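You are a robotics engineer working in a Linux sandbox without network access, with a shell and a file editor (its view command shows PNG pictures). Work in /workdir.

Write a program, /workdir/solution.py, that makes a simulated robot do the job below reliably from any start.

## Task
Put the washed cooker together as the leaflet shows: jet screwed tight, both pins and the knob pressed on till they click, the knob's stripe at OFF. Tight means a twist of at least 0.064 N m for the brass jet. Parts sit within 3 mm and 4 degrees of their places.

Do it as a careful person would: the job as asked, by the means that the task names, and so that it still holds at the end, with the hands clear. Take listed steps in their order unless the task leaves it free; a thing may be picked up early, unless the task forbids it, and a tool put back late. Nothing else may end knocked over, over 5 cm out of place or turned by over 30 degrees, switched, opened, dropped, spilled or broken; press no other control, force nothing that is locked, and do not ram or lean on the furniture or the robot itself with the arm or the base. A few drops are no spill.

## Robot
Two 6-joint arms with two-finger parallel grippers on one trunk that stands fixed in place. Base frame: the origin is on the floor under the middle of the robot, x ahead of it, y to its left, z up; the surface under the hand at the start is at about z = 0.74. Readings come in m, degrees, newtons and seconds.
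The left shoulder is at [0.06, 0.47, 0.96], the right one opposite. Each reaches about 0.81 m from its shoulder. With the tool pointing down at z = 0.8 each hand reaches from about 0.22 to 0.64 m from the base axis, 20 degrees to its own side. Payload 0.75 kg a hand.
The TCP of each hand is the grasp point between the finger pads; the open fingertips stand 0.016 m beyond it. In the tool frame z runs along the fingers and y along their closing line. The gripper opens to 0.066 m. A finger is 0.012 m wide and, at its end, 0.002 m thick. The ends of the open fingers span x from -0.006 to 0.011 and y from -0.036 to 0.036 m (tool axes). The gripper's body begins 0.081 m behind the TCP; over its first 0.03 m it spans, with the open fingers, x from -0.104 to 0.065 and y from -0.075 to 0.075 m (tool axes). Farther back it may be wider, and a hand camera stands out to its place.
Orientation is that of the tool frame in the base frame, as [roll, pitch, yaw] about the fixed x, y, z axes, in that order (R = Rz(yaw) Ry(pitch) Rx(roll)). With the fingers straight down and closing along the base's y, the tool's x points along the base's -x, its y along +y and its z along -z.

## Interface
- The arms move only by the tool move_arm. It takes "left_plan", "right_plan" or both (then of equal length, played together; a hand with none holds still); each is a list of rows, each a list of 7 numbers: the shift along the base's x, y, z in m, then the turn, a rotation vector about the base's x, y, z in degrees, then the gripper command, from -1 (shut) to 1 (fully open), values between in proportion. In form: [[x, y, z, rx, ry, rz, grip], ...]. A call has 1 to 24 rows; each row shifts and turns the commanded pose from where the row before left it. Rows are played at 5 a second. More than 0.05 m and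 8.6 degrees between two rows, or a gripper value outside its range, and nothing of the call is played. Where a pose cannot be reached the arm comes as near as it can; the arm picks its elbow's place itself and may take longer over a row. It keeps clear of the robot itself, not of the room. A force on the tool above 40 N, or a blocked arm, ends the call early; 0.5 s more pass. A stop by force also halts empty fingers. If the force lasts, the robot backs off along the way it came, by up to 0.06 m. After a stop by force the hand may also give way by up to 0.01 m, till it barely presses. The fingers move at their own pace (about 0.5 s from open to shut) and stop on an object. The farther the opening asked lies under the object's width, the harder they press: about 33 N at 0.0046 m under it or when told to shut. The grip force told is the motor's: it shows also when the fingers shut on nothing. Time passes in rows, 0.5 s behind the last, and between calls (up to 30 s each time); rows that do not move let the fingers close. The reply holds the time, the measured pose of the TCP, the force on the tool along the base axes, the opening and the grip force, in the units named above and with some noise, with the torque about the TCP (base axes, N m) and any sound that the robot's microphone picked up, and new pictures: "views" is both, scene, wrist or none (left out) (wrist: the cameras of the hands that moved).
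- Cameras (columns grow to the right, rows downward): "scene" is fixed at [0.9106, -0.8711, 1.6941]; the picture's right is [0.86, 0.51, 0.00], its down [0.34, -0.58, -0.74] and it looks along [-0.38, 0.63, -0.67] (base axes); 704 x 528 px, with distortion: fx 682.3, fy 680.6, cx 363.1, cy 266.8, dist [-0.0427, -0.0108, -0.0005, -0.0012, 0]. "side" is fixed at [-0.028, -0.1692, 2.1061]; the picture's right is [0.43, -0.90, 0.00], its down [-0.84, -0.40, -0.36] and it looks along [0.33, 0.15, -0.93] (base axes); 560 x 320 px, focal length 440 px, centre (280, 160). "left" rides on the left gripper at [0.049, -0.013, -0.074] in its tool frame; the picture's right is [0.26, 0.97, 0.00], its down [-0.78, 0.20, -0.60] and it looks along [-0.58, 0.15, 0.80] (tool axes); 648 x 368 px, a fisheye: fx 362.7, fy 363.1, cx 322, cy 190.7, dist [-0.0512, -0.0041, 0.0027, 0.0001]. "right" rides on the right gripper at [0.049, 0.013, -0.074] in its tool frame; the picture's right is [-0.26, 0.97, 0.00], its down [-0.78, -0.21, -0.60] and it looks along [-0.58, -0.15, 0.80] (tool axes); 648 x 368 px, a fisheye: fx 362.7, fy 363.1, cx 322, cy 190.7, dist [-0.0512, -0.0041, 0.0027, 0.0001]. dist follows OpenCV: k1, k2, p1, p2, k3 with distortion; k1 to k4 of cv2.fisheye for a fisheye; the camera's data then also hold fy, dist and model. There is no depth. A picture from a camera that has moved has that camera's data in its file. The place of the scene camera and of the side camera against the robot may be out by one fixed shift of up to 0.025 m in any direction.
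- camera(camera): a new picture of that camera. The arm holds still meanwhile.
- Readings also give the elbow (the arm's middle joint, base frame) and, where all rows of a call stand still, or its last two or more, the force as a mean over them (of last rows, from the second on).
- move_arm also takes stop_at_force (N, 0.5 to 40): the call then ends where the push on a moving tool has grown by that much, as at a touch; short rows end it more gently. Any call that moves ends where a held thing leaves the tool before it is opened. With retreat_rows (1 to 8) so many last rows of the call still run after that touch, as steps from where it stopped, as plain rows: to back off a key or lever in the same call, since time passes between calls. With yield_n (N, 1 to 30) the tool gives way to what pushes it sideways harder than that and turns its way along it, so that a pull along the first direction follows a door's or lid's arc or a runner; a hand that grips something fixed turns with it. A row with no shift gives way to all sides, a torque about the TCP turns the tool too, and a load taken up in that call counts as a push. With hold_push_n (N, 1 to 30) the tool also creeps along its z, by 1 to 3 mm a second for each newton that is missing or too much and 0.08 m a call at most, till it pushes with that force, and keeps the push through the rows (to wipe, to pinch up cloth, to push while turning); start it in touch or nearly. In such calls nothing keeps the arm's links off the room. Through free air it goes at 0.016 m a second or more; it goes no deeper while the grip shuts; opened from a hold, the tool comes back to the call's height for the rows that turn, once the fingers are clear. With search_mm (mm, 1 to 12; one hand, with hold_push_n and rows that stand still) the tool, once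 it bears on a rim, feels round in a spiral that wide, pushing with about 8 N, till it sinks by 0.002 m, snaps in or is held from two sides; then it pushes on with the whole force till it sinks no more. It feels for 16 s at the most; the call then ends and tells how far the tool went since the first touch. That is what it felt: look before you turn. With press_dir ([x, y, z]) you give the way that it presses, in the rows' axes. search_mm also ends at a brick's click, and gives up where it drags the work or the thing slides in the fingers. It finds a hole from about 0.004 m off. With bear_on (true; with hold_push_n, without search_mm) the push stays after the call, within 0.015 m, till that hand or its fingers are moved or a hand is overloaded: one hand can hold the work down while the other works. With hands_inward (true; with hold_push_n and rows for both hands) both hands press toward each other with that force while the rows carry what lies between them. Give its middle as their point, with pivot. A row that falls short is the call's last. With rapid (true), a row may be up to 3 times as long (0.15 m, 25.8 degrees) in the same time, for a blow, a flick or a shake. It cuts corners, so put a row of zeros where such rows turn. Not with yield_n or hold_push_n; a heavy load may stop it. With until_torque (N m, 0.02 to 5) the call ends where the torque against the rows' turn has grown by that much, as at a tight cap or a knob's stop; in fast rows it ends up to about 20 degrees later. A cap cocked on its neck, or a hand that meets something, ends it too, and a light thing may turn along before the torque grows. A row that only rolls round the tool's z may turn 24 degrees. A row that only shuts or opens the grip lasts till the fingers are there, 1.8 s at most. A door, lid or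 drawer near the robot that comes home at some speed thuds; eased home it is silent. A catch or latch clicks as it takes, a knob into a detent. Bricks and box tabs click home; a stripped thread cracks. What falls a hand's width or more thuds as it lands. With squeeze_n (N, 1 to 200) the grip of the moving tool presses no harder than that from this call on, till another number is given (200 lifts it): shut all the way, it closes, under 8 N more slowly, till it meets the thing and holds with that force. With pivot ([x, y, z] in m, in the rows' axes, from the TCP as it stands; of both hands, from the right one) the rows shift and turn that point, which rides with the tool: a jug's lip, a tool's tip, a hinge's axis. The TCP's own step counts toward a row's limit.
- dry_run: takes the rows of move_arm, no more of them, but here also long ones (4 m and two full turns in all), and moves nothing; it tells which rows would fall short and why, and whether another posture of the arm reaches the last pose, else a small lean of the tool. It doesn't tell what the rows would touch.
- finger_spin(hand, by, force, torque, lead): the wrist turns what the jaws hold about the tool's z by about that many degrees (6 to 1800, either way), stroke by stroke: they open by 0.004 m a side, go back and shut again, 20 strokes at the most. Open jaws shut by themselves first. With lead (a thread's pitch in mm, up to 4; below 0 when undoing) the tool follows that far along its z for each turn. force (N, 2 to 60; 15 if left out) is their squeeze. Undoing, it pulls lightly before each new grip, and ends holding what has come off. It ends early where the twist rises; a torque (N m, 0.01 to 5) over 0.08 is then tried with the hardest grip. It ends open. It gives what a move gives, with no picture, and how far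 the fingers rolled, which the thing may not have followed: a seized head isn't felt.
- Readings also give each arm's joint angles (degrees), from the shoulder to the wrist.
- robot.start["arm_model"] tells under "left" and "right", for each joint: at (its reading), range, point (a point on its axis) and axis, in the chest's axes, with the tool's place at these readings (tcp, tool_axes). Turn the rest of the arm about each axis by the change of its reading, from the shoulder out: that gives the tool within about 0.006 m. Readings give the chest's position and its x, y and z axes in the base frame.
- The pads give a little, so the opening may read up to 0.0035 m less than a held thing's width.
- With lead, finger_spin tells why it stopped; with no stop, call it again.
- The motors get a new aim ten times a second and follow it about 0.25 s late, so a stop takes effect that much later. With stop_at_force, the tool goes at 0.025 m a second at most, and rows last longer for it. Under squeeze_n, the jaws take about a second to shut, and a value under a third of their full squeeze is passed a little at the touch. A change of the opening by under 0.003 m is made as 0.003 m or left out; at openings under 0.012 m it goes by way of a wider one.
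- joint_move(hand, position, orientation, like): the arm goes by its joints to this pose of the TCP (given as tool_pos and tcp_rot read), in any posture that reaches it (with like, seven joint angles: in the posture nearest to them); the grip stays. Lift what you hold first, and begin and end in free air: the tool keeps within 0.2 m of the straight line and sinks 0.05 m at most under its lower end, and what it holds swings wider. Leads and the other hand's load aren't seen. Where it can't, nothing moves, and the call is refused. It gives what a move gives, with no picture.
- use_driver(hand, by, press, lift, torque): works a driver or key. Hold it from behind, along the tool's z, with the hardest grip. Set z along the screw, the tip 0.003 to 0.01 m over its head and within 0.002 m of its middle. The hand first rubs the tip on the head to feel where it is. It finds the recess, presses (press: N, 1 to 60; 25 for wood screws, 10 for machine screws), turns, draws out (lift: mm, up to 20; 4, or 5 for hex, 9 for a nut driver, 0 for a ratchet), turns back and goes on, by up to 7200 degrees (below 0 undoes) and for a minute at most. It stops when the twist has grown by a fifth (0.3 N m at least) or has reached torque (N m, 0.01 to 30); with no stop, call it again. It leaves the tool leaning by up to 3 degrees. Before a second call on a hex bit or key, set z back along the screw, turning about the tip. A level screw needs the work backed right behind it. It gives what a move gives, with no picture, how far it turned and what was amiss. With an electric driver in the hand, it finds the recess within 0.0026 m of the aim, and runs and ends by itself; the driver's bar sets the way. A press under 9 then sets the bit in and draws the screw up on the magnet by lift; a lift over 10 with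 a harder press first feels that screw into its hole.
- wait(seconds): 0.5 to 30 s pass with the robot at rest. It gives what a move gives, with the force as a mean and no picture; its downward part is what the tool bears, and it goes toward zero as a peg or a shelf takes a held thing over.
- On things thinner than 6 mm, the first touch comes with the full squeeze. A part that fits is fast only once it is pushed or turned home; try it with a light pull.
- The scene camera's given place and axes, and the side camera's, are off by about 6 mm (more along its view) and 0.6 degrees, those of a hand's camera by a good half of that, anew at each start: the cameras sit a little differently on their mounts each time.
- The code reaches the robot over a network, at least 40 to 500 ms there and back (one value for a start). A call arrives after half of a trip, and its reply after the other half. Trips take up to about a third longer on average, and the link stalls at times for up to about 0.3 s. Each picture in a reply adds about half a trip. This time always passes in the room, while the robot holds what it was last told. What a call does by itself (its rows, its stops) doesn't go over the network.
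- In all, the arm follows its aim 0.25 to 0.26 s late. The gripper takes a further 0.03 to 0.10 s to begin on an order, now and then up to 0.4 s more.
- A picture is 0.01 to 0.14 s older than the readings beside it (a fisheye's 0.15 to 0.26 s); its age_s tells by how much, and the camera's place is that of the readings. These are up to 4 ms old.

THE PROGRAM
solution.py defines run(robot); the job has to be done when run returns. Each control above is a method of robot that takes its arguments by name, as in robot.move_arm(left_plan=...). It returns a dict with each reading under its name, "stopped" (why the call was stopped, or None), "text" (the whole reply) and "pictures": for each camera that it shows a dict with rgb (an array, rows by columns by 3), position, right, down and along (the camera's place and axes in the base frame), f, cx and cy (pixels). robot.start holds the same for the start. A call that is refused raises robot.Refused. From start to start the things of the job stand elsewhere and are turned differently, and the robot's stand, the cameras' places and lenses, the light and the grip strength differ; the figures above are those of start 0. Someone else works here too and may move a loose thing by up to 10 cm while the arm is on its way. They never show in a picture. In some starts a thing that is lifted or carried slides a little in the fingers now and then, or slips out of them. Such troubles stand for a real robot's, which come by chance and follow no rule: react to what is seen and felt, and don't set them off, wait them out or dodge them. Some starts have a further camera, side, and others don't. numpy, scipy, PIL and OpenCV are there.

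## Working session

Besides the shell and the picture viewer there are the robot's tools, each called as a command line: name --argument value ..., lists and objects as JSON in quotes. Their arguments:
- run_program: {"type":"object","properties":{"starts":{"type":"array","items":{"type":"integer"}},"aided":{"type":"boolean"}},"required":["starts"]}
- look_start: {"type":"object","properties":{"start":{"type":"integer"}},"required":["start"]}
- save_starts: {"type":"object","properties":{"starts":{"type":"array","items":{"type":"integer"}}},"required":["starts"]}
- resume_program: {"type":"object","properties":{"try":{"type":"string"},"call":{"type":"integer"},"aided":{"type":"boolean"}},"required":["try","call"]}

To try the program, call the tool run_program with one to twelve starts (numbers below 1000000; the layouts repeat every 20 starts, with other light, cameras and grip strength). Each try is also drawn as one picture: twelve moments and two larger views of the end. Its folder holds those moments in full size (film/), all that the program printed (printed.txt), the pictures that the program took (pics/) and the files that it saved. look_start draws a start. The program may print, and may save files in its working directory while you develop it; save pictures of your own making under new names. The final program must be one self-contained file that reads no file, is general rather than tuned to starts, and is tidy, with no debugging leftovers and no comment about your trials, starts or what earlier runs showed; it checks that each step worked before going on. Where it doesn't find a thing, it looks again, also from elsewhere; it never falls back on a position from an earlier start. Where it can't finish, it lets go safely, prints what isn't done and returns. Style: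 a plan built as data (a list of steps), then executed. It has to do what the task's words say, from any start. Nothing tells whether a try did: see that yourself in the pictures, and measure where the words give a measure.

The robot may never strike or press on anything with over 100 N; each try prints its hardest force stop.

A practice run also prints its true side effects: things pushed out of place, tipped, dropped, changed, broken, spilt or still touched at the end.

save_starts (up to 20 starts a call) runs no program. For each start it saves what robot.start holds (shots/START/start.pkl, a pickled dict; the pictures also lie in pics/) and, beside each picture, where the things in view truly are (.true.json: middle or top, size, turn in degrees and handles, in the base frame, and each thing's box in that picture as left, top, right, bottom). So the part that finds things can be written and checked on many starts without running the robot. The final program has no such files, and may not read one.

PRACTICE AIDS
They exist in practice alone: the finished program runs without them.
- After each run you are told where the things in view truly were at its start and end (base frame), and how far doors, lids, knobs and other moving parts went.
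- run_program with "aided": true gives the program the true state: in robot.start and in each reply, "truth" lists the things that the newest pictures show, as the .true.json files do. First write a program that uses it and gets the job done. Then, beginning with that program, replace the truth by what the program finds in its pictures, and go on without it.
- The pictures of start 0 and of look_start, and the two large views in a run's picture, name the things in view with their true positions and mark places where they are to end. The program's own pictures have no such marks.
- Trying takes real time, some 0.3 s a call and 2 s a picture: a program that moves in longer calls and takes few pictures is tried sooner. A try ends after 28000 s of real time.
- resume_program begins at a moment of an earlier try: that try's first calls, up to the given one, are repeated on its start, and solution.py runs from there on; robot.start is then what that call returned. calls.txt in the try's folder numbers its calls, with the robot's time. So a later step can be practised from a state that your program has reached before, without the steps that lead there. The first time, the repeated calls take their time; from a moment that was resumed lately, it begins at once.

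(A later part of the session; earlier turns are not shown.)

View /workdir/tmp/sheet_scene.png

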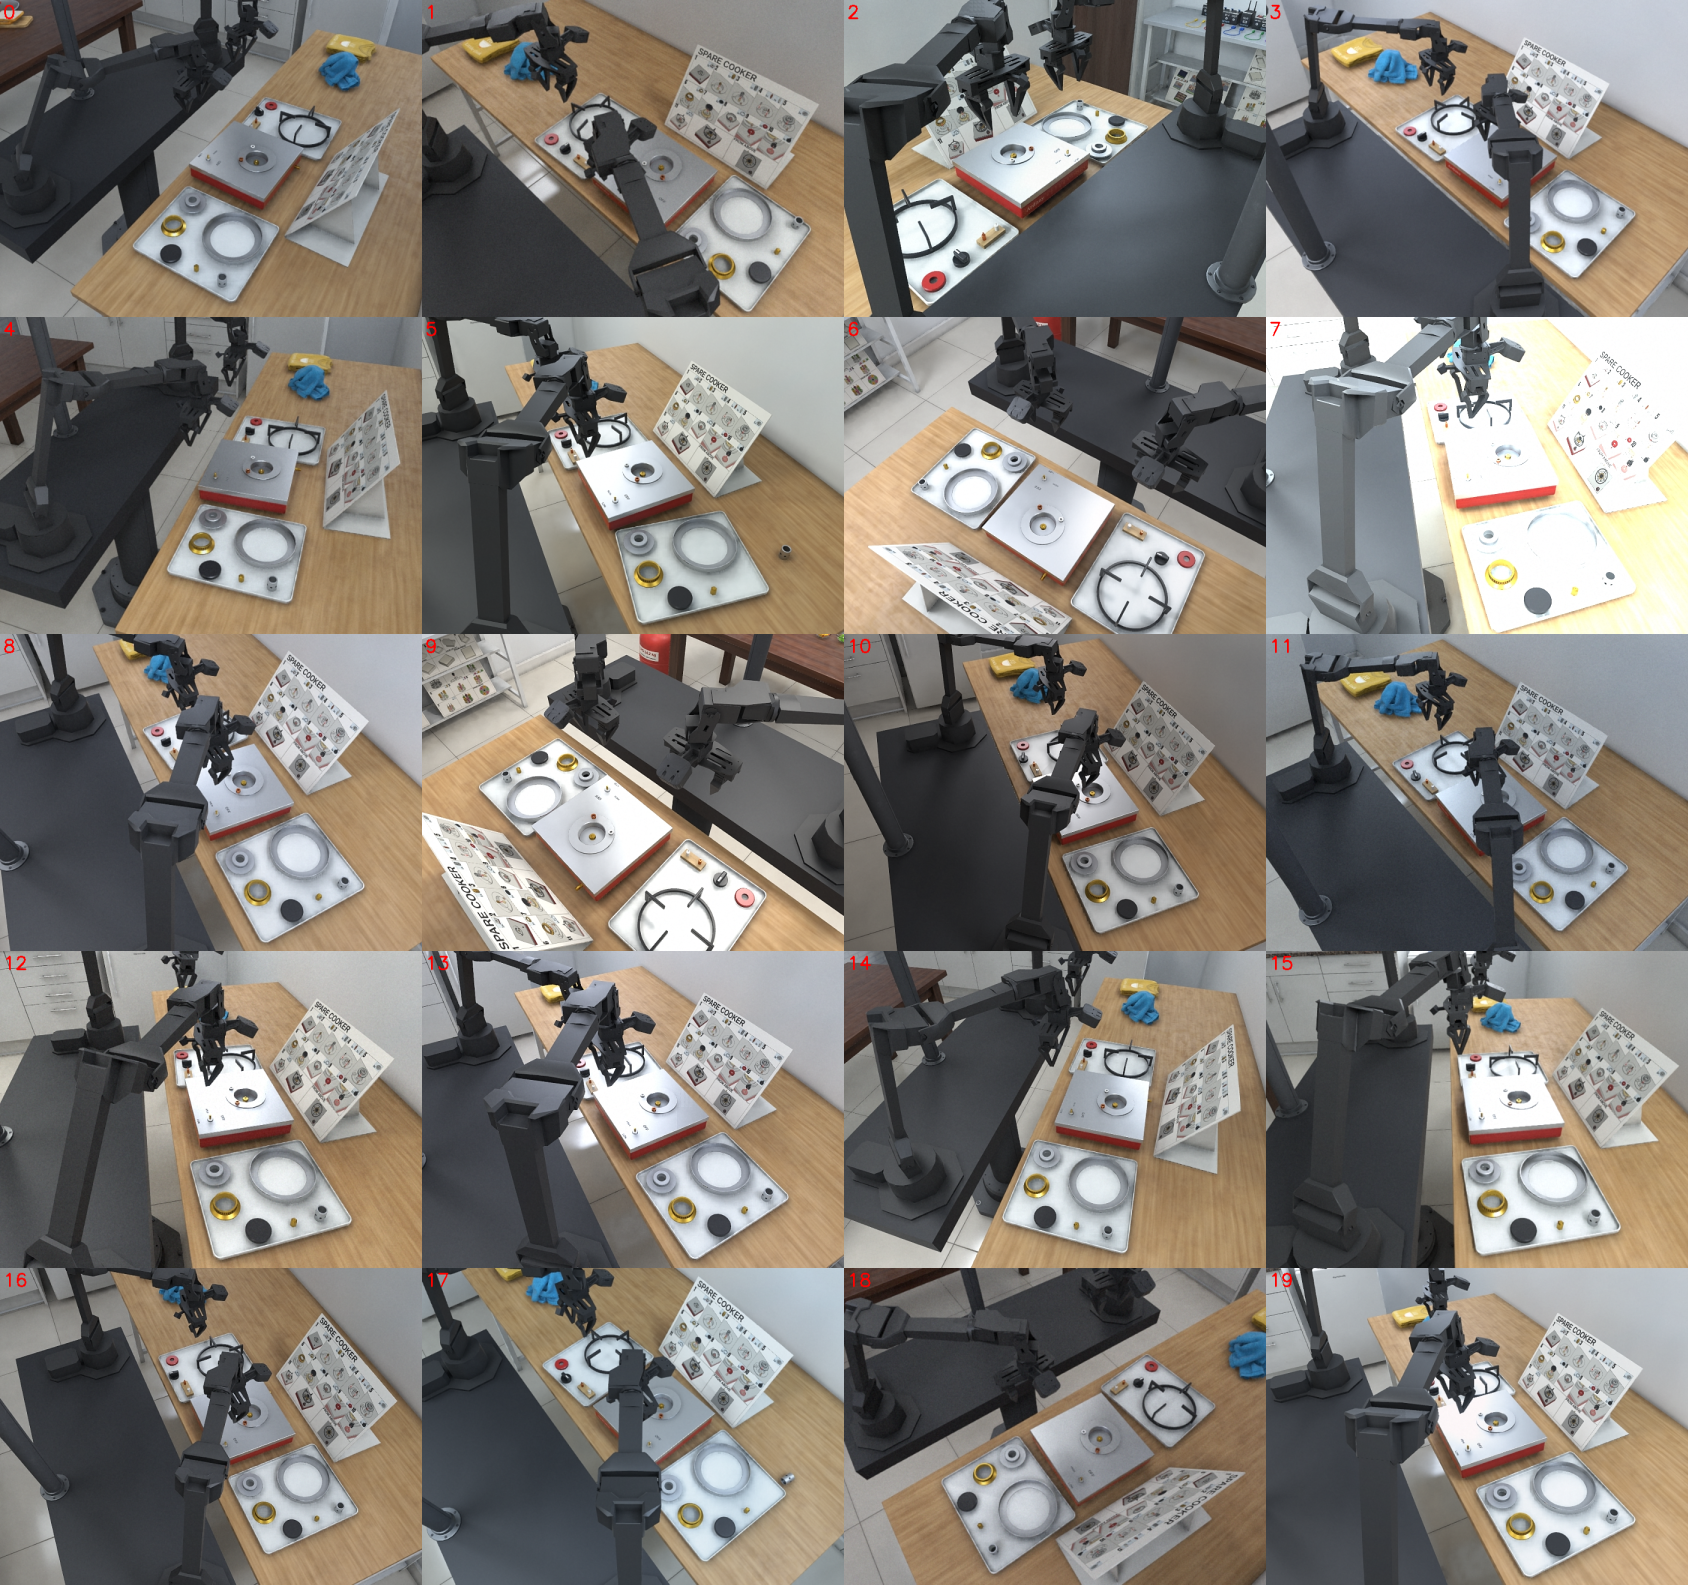

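```bash
cd /workdir; cat > dev/lay.py <<'E'
import pickle,cv2,numpy as np,json
short={'spare cooker body':'body','mixing tube':'tube','burner head':'head','brass burner crown':'crown','burner cap':'cap','drip ring':'ring','spare pan support':'supp','knob collar':'collar','brass jet':'jet','spare cooker knob':'knob','spark pin':'spark','flame sensor':'sensor','pin block':'block','pan support tray':'trayL','burner tray':'trayR','cooker leaflet':'leaf'}
def truth(s):
    T={}
    for c in ['scene','left','right','side']:
        try:
            for t in json.load(open(f'/workdir/shots/{s}/pics/000_{c}.true.json'))['things']: T[short.get(t['name'],t['name'])]=t
        except FileNotFoundError: pass
    return T
if __name__=='__main__':
  for grp,ref in ((['body','trayR','trayL','leaf'],None),(['head','crown','cap','jet','tube','ring'],'trayR'),(['block','spark','sensor','knob','collar','supp'],'trayL')):
    print(grp)
    for s in range(20):
        T=truth(s); o=f'{s:2d} '
        for n in grp:
            if n not in T: o+=' '*20; continue
            c=np.array(T[n]['centre']); y=T[n]['yaw']
            if ref:
                a=np.radians(T[ref]['yaw']+90); d=c-T[ref]['centre']
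                c=np.array([d[0]*np.cos(a)+d[1]*np.sin(a),-d[0]*np.sin(a)+d[1]*np.cos(a),c[2]])
            o+=f'|{c[0]*1000:4.0f} {c[1]*1000:4.0f} {c[2]*1000:3.0f} {y:4.0f} '
        print(o)
  print(set(n for s in range(20) for n in truth(s)))
  for n in short.values(): print(n,set(tuple(truth(s)[n]['size']) for s in range(20) if n in truth(s)))
E
python3 dev/lay.py
```

```text
['body', 'trayR', 'trayL', 'leaf']
 0 | 495   34 785  -93 | 522 -277 747  -91 | 519  329 747  -89                     
 1 | 490   25 785  -90 | 516 -278 747  -91 | 494  327 747  -88                     
 2 | 410  -58 785  -90 | 408 -378 747  -89 | 402  240 747  -89 | 704 -139 873  -85 
 3 | 450  -29 785  -88 | 448 -339 747  -88 | 456  277 747  -88                     
 4 | 480   24 785  -88 | 516 -274 747  -90 | 511  314 747  -90                     
 5 | 510  -20 785  -90 | 510 -330 747 -102 | 501  291 747  -90                     
 6 | 468  -12 785  -89 | 445 -335 747  -86 | 449  286 747  -88                     
 7 | 436  -15 785  -93 | 454 -336 747  -88 | 437  284 747  -90                     
 8 | 456  -25 785  -94 | 460 -330 747  -90 | 455  307 747  -84 | 767   80 873  -91 
 9 | 431  -29 785  -92 | 410 -330 747  -90 | 413  281 747  -88 | 718  -49 873  -92 
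10 | 408   28 785  -88 | 418 -285 747  -90 | 418  335 747  -89 | 715  110 873  -87 
11 | 436   29 785  -94 | 461 -290 747  -88 | 450  342 747  -90 | 745   91 873  -89 
12 | 465   70 785  -89 | 456 -240 747  -87 | 462  368 747  -93                     
13 | 491  -70 785  -90 | 503 -388 747  -88 | 497  226 747  -94                     
14 | 472  -22 785  -89 | 439 -338 747  -89 | 449  287 747  -91                     
15 | 442   35 785  -88 | 451 -285 747  -85 | 449  333 747  -88                     
16 | 442   25 785  -91 | 467 -285 747  -90 | 438  337 747  -90                     
17 | 471  -24 785  -86 | 460 -330 747  -90 | 454  296 747  -83                     
18 | 477   28 785   -3 | 460 -280 747  -90 | 446  351 747  -85                     
19 | 477   38 785  -92 | 510 -280 747  -90 | 516  339 747  -91                     
['head', 'crown', 'cap', 'jet', 'tube', 'ring']
 0 |-109   86 755  -91 |-108  -16 754  -91 | -54 -101 751  -91 |  31 -102 754   89 | 110 -102 761  -91 |  61   37 753  -91 
 1 |-109   85 755  -91 |-108  -17 754  -91 | -54 -102 751  -91 |  31 -103 754   89 | 143  -99 761   32 |  61   36 753  -91 
 2 |-107   87 755  -89 |-108  -15 754  -89 | -55 -101 751  -89 |  30 -103 754   91 | 110 -103 761  -89 |  63   36 753  -89 
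 3 |-108   86 755  -88 |-109  -16 754  -88 | -56 -101 751  -88 |  29 -103 754   92 | 122 -104 761 -129 |  61   36 753  -88 
 4 |-108   86 755  -90 |-108  -16 754  -90 | -55 -101 751  -90 |  30 -103 754   90 | 110 -103 761  -90 |  62   36 753  -90 
 5 |-108   86 755 -102 |-108  -16 754 -102 | -55 -101 751 -102 |  30 -103 754   78 | 258  -48 757  168 |  62   36 753 -102 
 6 |-107   87 755  -86 |-107  -15 754  -86 | -55 -100 751  -86 |  30 -103 754   94 | 127 -109 761   63 |  63   36 753  -86 
 7 |-108   85 755  -88 |-108  -16 754  -88 | -55 -101 751  -88 |  30 -103 754   92 | 110 -103 761  -88 |  62   36 753  -88 
 8 |-108   86 755  -90 |-108  -16 754  -90 | -55 -101 751  -90 |  30 -103 754   90 | 110 -103 761  -90 |  62   36 753  -90 
 9 |-108   86 755  -90 |-108  -16 754  -90 | -55 -101 751  -90 |  30 -103 754   90 |  77  -97 761    0 |  62   36 753  -90 
10 |-108   86 755  -90 |-108  -16 754  -90 | -56 -101 751  -90 |  29 -103 754   90 | 109 -103 761  -90 |  62   36 753  -90 
11 |-108   87 755  -88 |-109  -15 754  -88 | -56 -100 751  -88 |  29 -103 754   92 | 109 -103 761  -88 |  62   36 753  -88 
12 |-108   86 755  -87 |-108  -16 754  -87 | -54 -101 751  -87 |  31 -104 754   93 |  97 -103 761    4 |  62   36 753  -87 
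13 |-108   86 755  -88 |-108  -16 754  -88 | -55 -101 751  -88 |  30 -102 754   92 | 111 -102 761  -88 |  62   37 753  -88 
14 |-109   86 755  -89 |-108  -16 754  -89 | -56 -101 751  -89 |  29 -104 754   91 | 109 -103 761  -89 |  62   36 753  -89 
15 |-108   87 755  -85 |-109  -16 754  -85 | -56 -101 751  -85 |  29 -103 754   95 | 108 -104 761  -85 |  61   36 753  -85 
16 |-108   86 755  -90 |-108  -16 754  -90 | -55 -101 751  -90 |  30 -103 754   90 | 110 -103 761  -90 |  62   36 753  -90 
17 |-108   86 755  -90 |-108  -16 754  -90 | -55 -101 751  -90 |  30 -103 754   90 | 200 -107 752   84 |  62   36 753  -90 
18 |-108   86 755  -90 |-108  -16 754  -90 | -55 -101 751  -90 |  30 -103 754   90 | 110 -103 761  -90 |  62   36 753  -90 
19 |-108   86 755  -90 |-108  -16 754  -90 | -55 -101 751  -90 |  30 -103 754   90 | 110 -103 761  -90 |  62   36 753  -90 
['block', 'spark', 'sensor', 'knob', 'collar', 'supp']
 0 |-118  -75 750  -89 |-119  -95 765   91 |-119  -55 765   91 |-141   20 756 -121 |-117   88 748  -89 |  54   -1 774  -89 
 1 |-118  -76 750  -88 |-117  -96 765   92 |-117  -56 765   92 |-118   13 756  -88 |-118   87 748  -88 |  38   28 774   14 
 2 |-118  -74 750  -89 |-118  -94 765   91 |-118  -54 765   91 |-118   15 756  -89 |-117   89 748  -89 |  44   18 774  165 
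 3 |-119  -75 750  -88 |-118  -95 765   92 |-119  -55 765   92 |-119   14 756  -88 |-128   79 748  -20 |  42   12 774   12 
 4 |-118  -75 750  -90 |-118  -95 765   90 |-118  -55 765   90 |-118   14 756  -90 |-113  100 748   69 |  54    0 774  -90 
 5 |-118  -74 750  -90 |-118  -94 765   90 |-118  -54 765   90 |-118   15 756  -90 |-117   89 748  -90 |  45   23 774  102 
 6 |-118  -76 750  -88 |-117  -96 765   92 |-118  -56 765   92 | -82   26 756 -172 |-119   87 748  -88 |  54    0 774  -88 
 7 |-118  -75 750  -90 |-118  -95 765   90 |-118  -55 765   90 |-118   14 756  -90 |-118   88 748  -90 |  26   -7 774   -1 
 8 |-117  -75 750  -84 |-118  -95 765   96 |-117  -55 765   96 |-118   14 756  -84 |-118   88 748  -84 |  53  -27 774 -164 
 9 |-117  -76 750  -88 |-116  -96 765   92 |-117  -56 765   92 |-118   13 756  -88 |-118   87 748  -88 |  54    1 774  -88 
10 |-118  -75 750  -89 |-119  -95 765   91 |-118  -55 765   91 |-142    7 756  160 |-118   88 748  -89 |  54   -1 774  -89 
11 |-118  -76 750  -90 |-117  -96 765   90 |-118  -56 765   90 |-130    5 756  163 |-118   87 748  -90 |  54    0 774  -90 
12 |-118  -74 750  -93 |-118  -94 765   87 |-118  -54 765   87 |-118   15 756  -93 |-131   90 748   33 |  51  -24 774 -170 
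13 |-118  -75 750  -94 |-119  -96 765   86 |-118  -55 765   86 |-118   14 756  -94 |-118   88 748  -94 |  38   27 774   86 
14 |-119  -74 750  -91 |-118  -94 765   89 |-118  -54 765   89 |-118   15 756  -91 |-119   89 748  -91 |  54   -0 774  -91 
15 |-118  -75 750  -88 |-118  -95 765   92 |-118  -55 765   92 |-118   14 756  -88 | -88   99 748  -76 |  54   -1 774  -88 
16 |-117  -76 750  -90 |-117  -96 765   90 |-118  -56 765   90 |-139    8 756   87 |-118   87 748  -90 |  54    0 774  -90 
17 |-118  -75 750  -83 |-118  -95 765   97 |-118  -55 765   97 |-136   17 756 -173 |-107   84 748  -38 |  54   -1 774  -83 
18 |-117  -76 750  -85 |-117  -96 765   95 |-117  -56 765   95 | -88   -5 756   -4 |-111   94 748  -68 |  54    0 774  -85 
19 |-119  -74 750  -91 |-118  -94 765   89 |-118  -54 765   89 |-118   15 756  -91 |-118   89 748  -91 |  54   -0 774  -91 
{'cap', 'spark', 'supp', 'tube', 'jet', 'knob', 'block', 'collar', 'body', 'sensor', 'trayR', 'leaf', 'trayL', 'ring', 'head', 'crown'}
body {(0.276, 0.294, 0.09)}
tube {(0.025, 0.025, 0.034)}
head {(0.084, 0.084, 0.023)}
crown {(0.074, 0.074, 0.021)}
cap {(0.059, 0.059, 0.015)}
ring {(0.174, 0.174, 0.018)}
supp {(0.198, 0.198, 0.06)}
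collar {(0.05, 0.05, 0.009)}
jet {(0.015, 0.015, 0.02)}
knob {(0.038, 0.038, 0.025)}
spark {(0.01, 0.01, 0.032)}
sensor {(0.009, 0.009, 0.032)}
block {(0.068, 0.028, 0.012)}
trayL {(0.26, 0.33, 0.014)}
trayR {(0.28, 0.33, 0.014)}
leaf {(0.42, 0.193, 0.265)}
```

View /workdir/tmp/sheet_right.png

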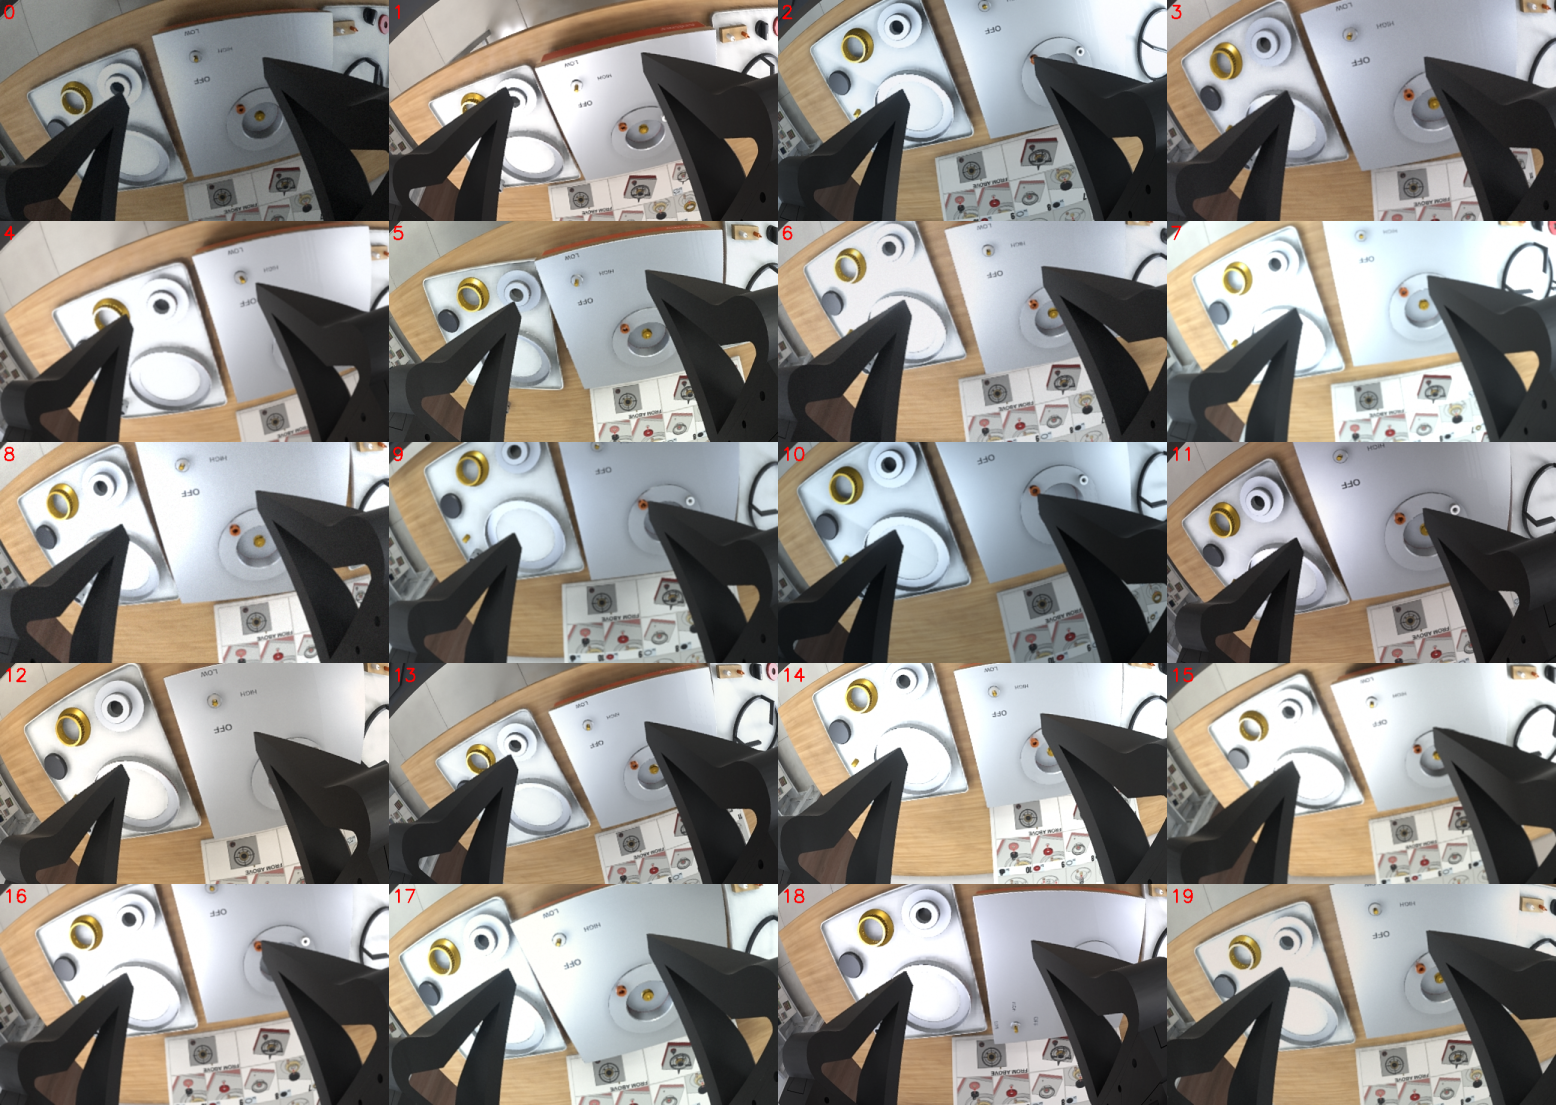

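```bash
cd /workdir; cat > dev/base0.py <<'E'
import numpy as np, cv2, pickle, os, sys
from scipy.spatial.transform import Rotation as Rot
DOWN=np.diag([-1.,1,-1])
def rz(d): return Rot.from_euler('z',d,degrees=True).as_matrix()
def ry(d): return Rot.from_euler('y',d,degrees=True).as_matrix()
def rx(d): return Rot.from_euler('x',d,degrees=True).as_matrix()
class Arm:
    def __init__(s,robot,side):
        s.robot=robot; s.side=side; s.grip=1.0; s.upd(robot.start)
    def upd(s,r):
        s.r=r; s.p=np.array(r[s.side+'_tool_pos']); s.R=Rot.from_euler('xyz',r[s.side+'_tcp_rot'],degrees=True).as_matrix()
    def play(s,rows,**kw):
        for i in range(0,len(rows),24):
            r=s.robot.move_arm(**{s.side+'_plan':[list(map(float,x)) for x in rows[i:i+24]]},**kw); s.upd(r)
            if r['stopped']: print('stopped',r['stopped']); break
        return r
    def go(s,p,R=None,step=0.03,**kw):
        d=np.array(p)-s.p; w=np.zeros(3) if R is None else Rot.from_matrix(R@s.R.T).as_rotvec(degrees=True)
        n=int(max(1,np.ceil(np.linalg.norm(d)/step),np.ceil(np.linalg.norm(w)/8)))
        r=s.play([[*(d/n),*(w/n),s.grip]]*n,**kw)
        print(s.side,'go',np.round(p,4),'err',np.round((s.p-p)*1000,1),'rot',None if R is None else np.round(Rot.from_matrix(s.R@R.T).as_rotvec(degrees=True),1),'F',r[s.side+'_contact_force'],'t',r['t'])
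        return r
E
cat dev/base0.py > solution.py; cat >> solution.py <<'E'
def run(robot):
    print(os.getcwd(), os.listdir('.'), os.path.exists('/workdir/dev/base0.py'))
    L=Arm(robot,'left'); R=Arm(robot,'right')
    R.go([0.35,-0.3,1.0],DOWN)
    for y in (0.22,0.1,-0.02):
        for x,z,pt in ((0.62,1.02,-45),(0.60,0.92,-45)):
            L.go([x,y,z],ry(pt)@DOWN)
            r=robot.camera(camera='left')
    print(r['text']); print(r.keys())
    L.go([0.45,0.1,1.0],DOWN)
    r=L.play([[0,0,0,0,0,0,1]]*2); print(r['text'])
    r=L.play([[0,0,0,0,0,0,1]]*2); print(L.p)
    r=L.play([[0,0,0,0,0,0,1]]*2); print(L.p)
    for i in range(6):
        r=L.play([[0.001,0,0,0,0,0,1]]); print(L.p)
    for i in range(6):
        r=L.play([[0,0,-0.001,0,0,0,1]]); print(L.p)
    for i in range(6):
        r=L.play([[0,0,0.001,0,0,0,1]]); print(L.p)
E
```

```text
(no output)
```

run_program --starts '[0]' --aided true

```text
start 0: the program ran to its end; ended at 36 s after 35 calls; force stops 0; side effects: none; picture: runs/003_start0/film.png
truly, at the start (base frame, m): spare cooker body middle [0.495, 0.034, 0.785], turned -93.0 degrees; mixing tube middle [0.63, -0.381, 0.761], turned -91.0 degrees; burner head middle [0.415, -0.189, 0.755], turned -91.0 degrees; brass burner crown middle [0.414, -0.291, 0.754], turned -91.0 degrees; burner cap middle [0.466, -0.377, 0.751], turned -91.0 degrees; drip ring middle [0.584, -0.241, 0.753], turned -91.0 degrees; spare pan support middle [0.573, 0.329, 0.774], turned -89.0 degrees; knob collar middle [0.4, 0.415, 0.748], turned -89.0 degrees; brass jet middle [0.551, -0.38, 0.754], turned 89.0 degrees; spare cooker knob middle [0.378, 0.347, 0.756], turned -121.0 degrees; spark pin middle [0.402, 0.232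, 0.765], turned 91.0 degrees; flame sensor middle [0.401, 0.272, 0.765], turned 91.0 degrees; pin block middle [0.402, 0.252, 0.75], turned -89.0 degrees; pan support tray middle [0.519, 0.329, 0.747], turned -89.0 degrees; burner tray middle [0.522, -0.277, 0.747], turned -91.0 degrees
truly, at the end (base frame, m): spare cooker body middle [0.495, 0.034, 0.785], turned -93.0 degrees; mixing tube middle [0.63, -0.381, 0.761], turned -91.0 degrees; burner head middle [0.415, -0.189, 0.755], turned -91.0 degrees; brass burner crown middle [0.414, -0.291, 0.754], turned -91.0 degrees; burner cap middle [0.466, -0.377, 0.751], turned -91.0 degrees; drip ring middle [0.584, -0.241, 0.753], turned -91.0 degrees; spare pan support middle [0.573, 0.329, 0.774], turned -89.0 degrees; knob collar middle [0.4, 0.415, 0.748], turned -89.0 degrees; brass jet middle [0.551, -0.38, 0.754], turned 89.0 degrees; spare cooker knob middle [0.378, 0.347, 0.756], turned -121.0 degrees; spark pin middle [0.402, 0.232, 0.765], turned 91.0 degrees; flame sensor middle [0.401, 0.272, 0.765], turned 91.0 degrees; pin block middle [0.402, 0.252, 0.75], turned -89.0 degrees; burner tray middle [0.522, -0.277, 0.747], turned -91.0 degrees; pan support tray middle [0.519, 0.329, 0.747], turned -89.0 degrees; cooker leaflet middle [0.81, 0.049, 0.873], turned -92.0 degrees
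/workdir/runs/003_start0 ['.link', 'solution.py', 'printed.txt', 'pics'] True
right go [ 0.35 -0.3   1.  ] err [-0.8 -0.4  4.6] rot [ 0.3  0.2 -0.2] F [5.1, 4.3, 1.6] t 2.5
left go [0.62 0.22 1.02] err [-4.1 -3.2 -4.2] rot [ 0.2  0.8 -0.9] F [-4.6, 3.6, 0.6] t 5.3
left go [0.6  0.22 0.92] err [4.3 4.7 6.2] rot [-0.1 -0.9  0.5] F [1.6, -0.3, 2.4] t 7.2
left go [0.62 0.1  1.02] err [ 0.4 -0.6 -8.7] rot [0.3 0.4 0.3] F [-10.3, 9.0, -3.0] t 9.5
left go [0.6  0.1  0.92] err [  1.4   4.  -10.5] rot [ 0.8  0.8 -0. ] F [8.8, -7.0, -0.5] t 11.3
left go [ 0.62 -0.02  1.02] err [-11.8  64.8 -66.2] rot [ 0.5  0.8 -0.5] F [2.4, -2.3, -1.8] t 13.1
left go [ 0.6  -0.02  0.92] err [ 8.8 65.4 44.8] rot [-0.4 -0.2 -0.1] F [-4.3, 4.9, 0.2] t 14.3
taken
dict_keys(['stopped', 'text', 'taken', 'truth', 'pictures'])
left go [0.45 0.1  1.  ] err [-0.8 -5.8 -5.1] rot [ 0.7 -0.2  0.1] F [10.6, -11.5, 2.3] t 16.5
t: 17.6
left_tool_pos: [0.4482, 0.0945, 0.995]
left_tcp_rot: [179.3, -0.1, -179.9]
left_contact_force: [9.8, -11.3, 2.6]
left_mean force: [10.58, -10.97, 2.84]
left_torque: [0.0, -0.15, 0.1]
left_opening: 0.0659
left_finger_force: 0.0
left_joint angles: [44.2, 42.7, 0.0, 36.8, -0.4, 101.1, 44.2]
left_elbow: [0.237, 0.2979, 1.1401]
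right_tool_pos: [0.3478, -0.3016, 1.0038]
right_tcp_rot: [179.7, -0.3, 179.9]
right_contact_force: [2.5, 2.8, -0.1]
right_mean force: [3.04, 2.25, 0.44]
right_torque: [-0.06, -0.01, -0.04]
right_opening: 0.0659
right_finger_force: 0.0
right_joint angles: [30.0, -3.7, 0.0, 105.2, 0.5, 78.7, 30.0]
right_elbow: [0.0941, -0.4498, 1.263]
left joints allow a turn about the tool's z of: [220.0, -130.0]
chest position: [0.0001, -0.0, 0.9602]
chest axes: [[1.0, 0.0, 0.0], [0.0, 1.0, 0.0], [0.0, 0.0, 1.0]]
[0.4482 0.0947 0.9952]
[0.4482 0.0948 0.9953]
[0.4482 0.0949 0.9954]
[0.4479 0.0957 0.9956]
[0.449  0.0951 1.0019]
[0.4499 0.0952 1.0037]
[0.4501 0.0955 1.0045]
[0.4514 0.0951 1.0064]
[0.4518 0.0954 1.0064]
[0.4525 0.0952 1.0063]
[0.453  0.0949 1.0054]
[0.4533 0.0946 1.0046]
[0.4531 0.0951 1.    ]
[0.4533 0.095  0.9998]
[0.4533 0.0951 0.9997]
[0.4533 0.0951 0.9996]
[0.4524 0.096  0.9998]
[0.4522 0.096  1.0015]
[0.4523 0.096  1.0017]
[0.4523 0.0963 1.0032]
```

```bash
cd /workdir; ls runs/003_start0 runs/003_start0/pics; cat runs/003_start0/calls.txt | head -8; python3 - <<'E'
import cv2,glob,numpy as np
fs=sorted(glob.glob('runs/003_start0/pics/*left.png'))[1:]
ims=[cv2.rotate(cv2.imread(f),cv2.ROTATE_180) for f in fs]
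cv2.imwrite('tmp/a.png',np.vstack([np.hstack(ims[i:i+2]) for i in range(0,6,2)]))
E
```

```text
runs/003_start0:
calls.txt
film
film.png
pics
printed.txt
solution.py

runs/003_start0/pics:
000_left.json
000_left.png
000_right.json
000_right.png
000_scene.json
000_scene.png
000_side.json
000_side.png
004_left.json
004_left.png
006_left.json
006_left.png
008_left.json
008_left.png
011_left.json
011_left.png
013_left.json
013_left.png
015_left.json
015_left.png
1 2.5 s move_arm
2 5.3 s move_arm
3 5.5 s camera
4 7.2 s move_arm
5 7.3 s camera
6 9.5 s move_arm
7 9.7 s camera
8 11.3 s move_arm
```

View /workdir/tmp/a.png

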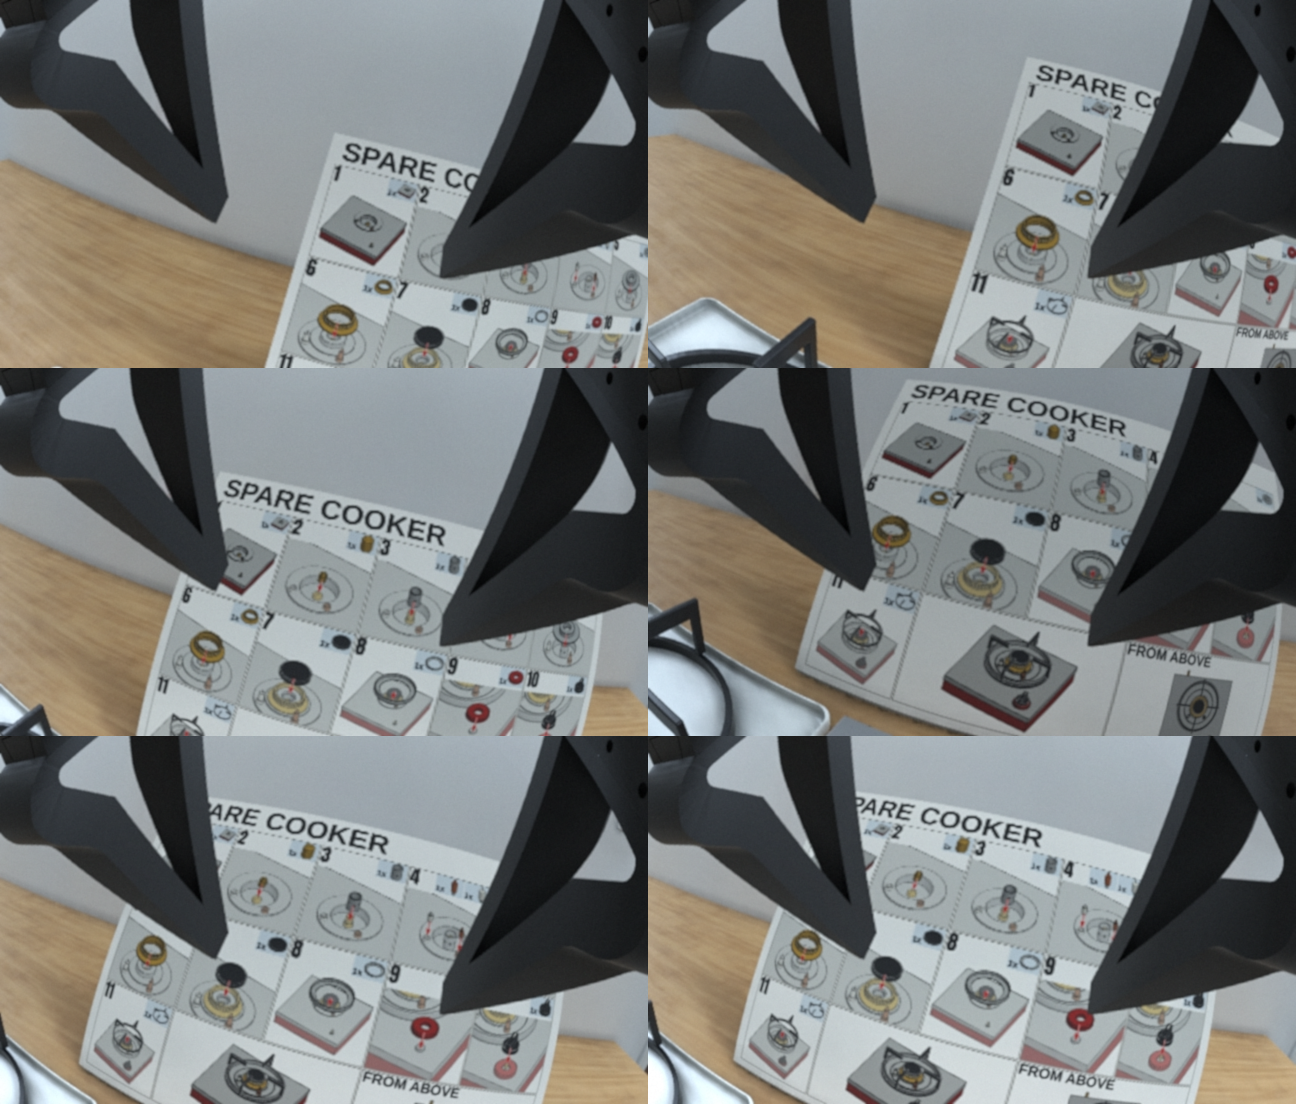

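```bash
cd /workdir; cat >> dev/base0.py <<'E'
CAM={'left':(np.array([0.049,-0.013,-0.074]),np.array([[0.26,0.97,0],[-0.78,0.20,-0.60],[-0.58,0.15,0.80]])),
     'right':(np.array([0.049,0.013,-0.074]),np.array([[-0.26,0.97,0],[-0.78,-0.21,-0.60],[-0.58,-0.15,0.80]]))}
def aim(side,R,target,dist,v=-0.2):
    """TCP place so that target appears at dist along a ray v rad (down +) from the optical axis"""
    c,A=CAM[side]; d=A[2]*np.cos(v)+A[1]*np.sin(v); d/=np.linalg.norm(d)
    return np.array(target)-R@(c+d*dist)
E
cat dev/base0.py > solution.py; cat >> solution.py <<'E'
def run(robot):
    L=Arm(robot,'left'); R=Arm(robot,'right')
    R.go([0.3,-0.35,1.0],DOWN)
    Rt=ry(-55)@DOWN@rz(-15)
    L.go([0.45,0.2,1.0],Rt)
    # leaflet face: foot x~0.62, top x~0.80
    for z,x in ((0.93,0.745),(0.86,0.70),(0.80,0.665)):
        for y in (0.25,0.16,0.07,-0.02):
            p=aim('left',Rt,[x,y,z],0.17,-0.12); p[2]=max(p[2],0.875)
            L.go(p,Rt)
            r=robot.camera(camera='left')
        L.go([0.5,0.2,0.95],Rt)
E
```

```text
(no output)
```

run_program --starts '[10]'

```text
start 10: the program ran to its end; ended at 34 s after 29 calls; force stops 0; side effects: none; picture: runs/004_start10/film.png
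truly, at the start (base frame, m): spare cooker body middle [0.408, 0.028, 0.785], turned -88.0 degrees; mixing tube middle [0.527, -0.388, 0.761], turned -90.0 degrees; burner head middle [0.31, -0.199, 0.755], turned -90.0 degrees; brass burner crown middle [0.31, -0.301, 0.754], turned -90.0 degrees; burner cap middle [0.362, -0.386, 0.751], turned -90.0 degrees; drip ring middle [0.48, -0.249, 0.753], turned -90.0 degrees; spare pan support middle [0.472, 0.335, 0.774], turned -89.0 degrees; knob collar middle [0.298, 0.421, 0.748], turned -89.0 degrees; brass jet middle [0.447, -0.388, 0.754], turned 90.0 degrees; spare cooker knob middle [0.276, 0.34, 0.756], turned 160.0 degrees; spark pin middle [0.301, 0.238, 0.765], turned 91.0 degrees; flame sensor middle [0.301, 0.278, 0.765], turned 91.0 degrees; pin block middle [0.301, 0.258, 0.75], turned -89.0 degrees; pan support tray middle [0.418, 0.335, 0.747], turned -89.0 degrees; burner tray middle [0.418, -0.285, 0.747], turned -90.0 degrees; cooker leaflet middle [0.715, 0.11, 0.873], turned -87.0 degrees
truly, at the end (base frame, m): spare cooker body middle [0.408, 0.028, 0.785], turned -88.0 degrees; mixing tube middle [0.527, -0.388, 0.761], turned -90.0 degrees; burner head middle [0.31, -0.199, 0.755], turned -90.0 degrees; brass burner crown middle [0.31, -0.301, 0.754], turned -90.0 degrees; burner cap middle [0.362, -0.386, 0.751], turned -90.0 degrees; drip ring middle [0.48, -0.249, 0.753], turned -90.0 degrees; spare pan support middle [0.472, 0.335, 0.774], turned -89.0 degrees; knob collar middle [0.298, 0.421, 0.748], turned -89.0 degrees; brass jet middle [0.447, -0.388, 0.754], turned 90.0 degrees; spare cooker knob middle [0.276, 0.34, 0.756], turned 160.0 degrees; spark pin middle [0.301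, 0.238, 0.765], turned 91.0 degrees; flame sensor middle [0.301, 0.278, 0.765], turned 91.0 degrees; pan support tray middle [0.418, 0.335, 0.747], turned -89.0 degrees; cooker leaflet middle [0.715, 0.11, 0.873], turned -87.0 degrees; pin block middle [0.301, 0.258, 0.75], turned -89.0 degrees; burner tray middle [0.418, -0.285, 0.747], turned -90.0 degrees
right go [ 0.3  -0.35  1.  ] err [0.2 1.7 6.2] rot [ 0.7  0.1 -0.1] F [3.8, 2.7, 1.5] t 2.5
left go [0.45 0.2  1.  ] err [1.1 3.3 4.3] rot [-0.2 -0.1  0.1] F [1.1, -0.3, 2.7] t 4.8
left go [0.6678 0.2335 0.9476] err [ -5.8  -3.2 -10.8] rot [ 0.6  0.5 -0.2] F [-7.5, 3.9, 0.9] t 7.1
left go [0.6678 0.1435 0.9476] err [ 0.7  2.5 -0.6] rot [ 0.1  0.  -0.2] F [-9.9, 6.9, -0.2] t 8.7
left go [0.6678 0.0535 0.9476] err [ 1.9 21.  -4.9] rot [ 0.5  0.3 -0.1] F [-4.4, 5.4, -0.1] t 10.5
left go [ 0.6678 -0.0365  0.9476] err [  2.4 110.2  -1.8] rot [ 0.2  0.1 -0. ] F [0.6, 1.1, 1.4] t 11.8
left go [0.5  0.2  0.95] err [ 1.8 -2.6  1.1] rot [ 0.3 -0.1  0.2] F [6.5, -4.7, -0.2] t 14.5
left go [0.6228 0.2335 0.8776] err [-7.8  1.5  2.9] rot [-0.7 -0.  -0. ] F [-6.4, 3.6, 3.3] t 16.2
left go [0.6228 0.1435 0.8776] err [ 2.8  2.5 -2.9] rot [-0.2 -0.3 -0.3] F [-7.9, 5.9, 1.2] t 18.0
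left go [0.6228 0.0535 0.8776] err [ 0.7 -0.4 -1.1] rot [0.5 0.1 0.1] F [-9.7, 10.8, 1.9] t 19.9
left go [ 0.6228 -0.0365  0.8776] err [ 1.7 54.1 27.8] rot [-1.2 -1.5  0. ] F [-20.3, 24.4, 9.7] t 21.3
left go [0.5  0.2  0.95] err [ -2.6   0.5 -26.7] rot [ 1.6  1.5 -0.3] F [5.5, -6.0, -2.7] t 24.1
left go [0.5878 0.2335 0.875 ] err [-4.6  3.8  4.1] rot [-0.3 -0.1 -0.1] F [-5.3, 3.1, 3.7] t 25.6
left go [0.5878 0.1435 0.875 ] err [ 2.6  1.5 -0.7] rot [-0.2  0.   0.2] F [-6.4, 6.3, 1.6] t 27.4
left go [0.5878 0.0535 0.875 ] err [ 1.7 -0.5 -2.6] rot [0.1 0.  0.2] F [-8.4, 8.9, 2.0] t 29.3
left go [ 0.5878 -0.0365  0.875 ] err [ 1.8 25.3 27.7] rot [-1.6 -1.3  0.2] F [-18.9, 25.8, 9.5] t 30.9
left go [0.5  0.2  0.95] err [  0.2   1.7 -30. ] rot [ 1.7  1.5 -0.2] F [5.0, -5.9, -2.8] t 33.6
```

```bash
cd /workdir; python3 - <<'E'
import cv2,glob,numpy as np
fs=sorted(glob.glob('runs/004_start10/pics/*left.png'))[1:]
ims=[cv2.rotate(cv2.imread(f),cv2.ROTATE_180)[:,150:520] for f in fs]
ims=[cv2.resize(i,None,fx=1.3,fy=1.3,interpolation=cv2.INTER_CUBIC) for i in ims]
cv2.imwrite('tmp/a.png',np.vstack([np.hstack(ims[i:i+4]) for i in range(0,12,4)]))
E
```

```text
(no output)
```

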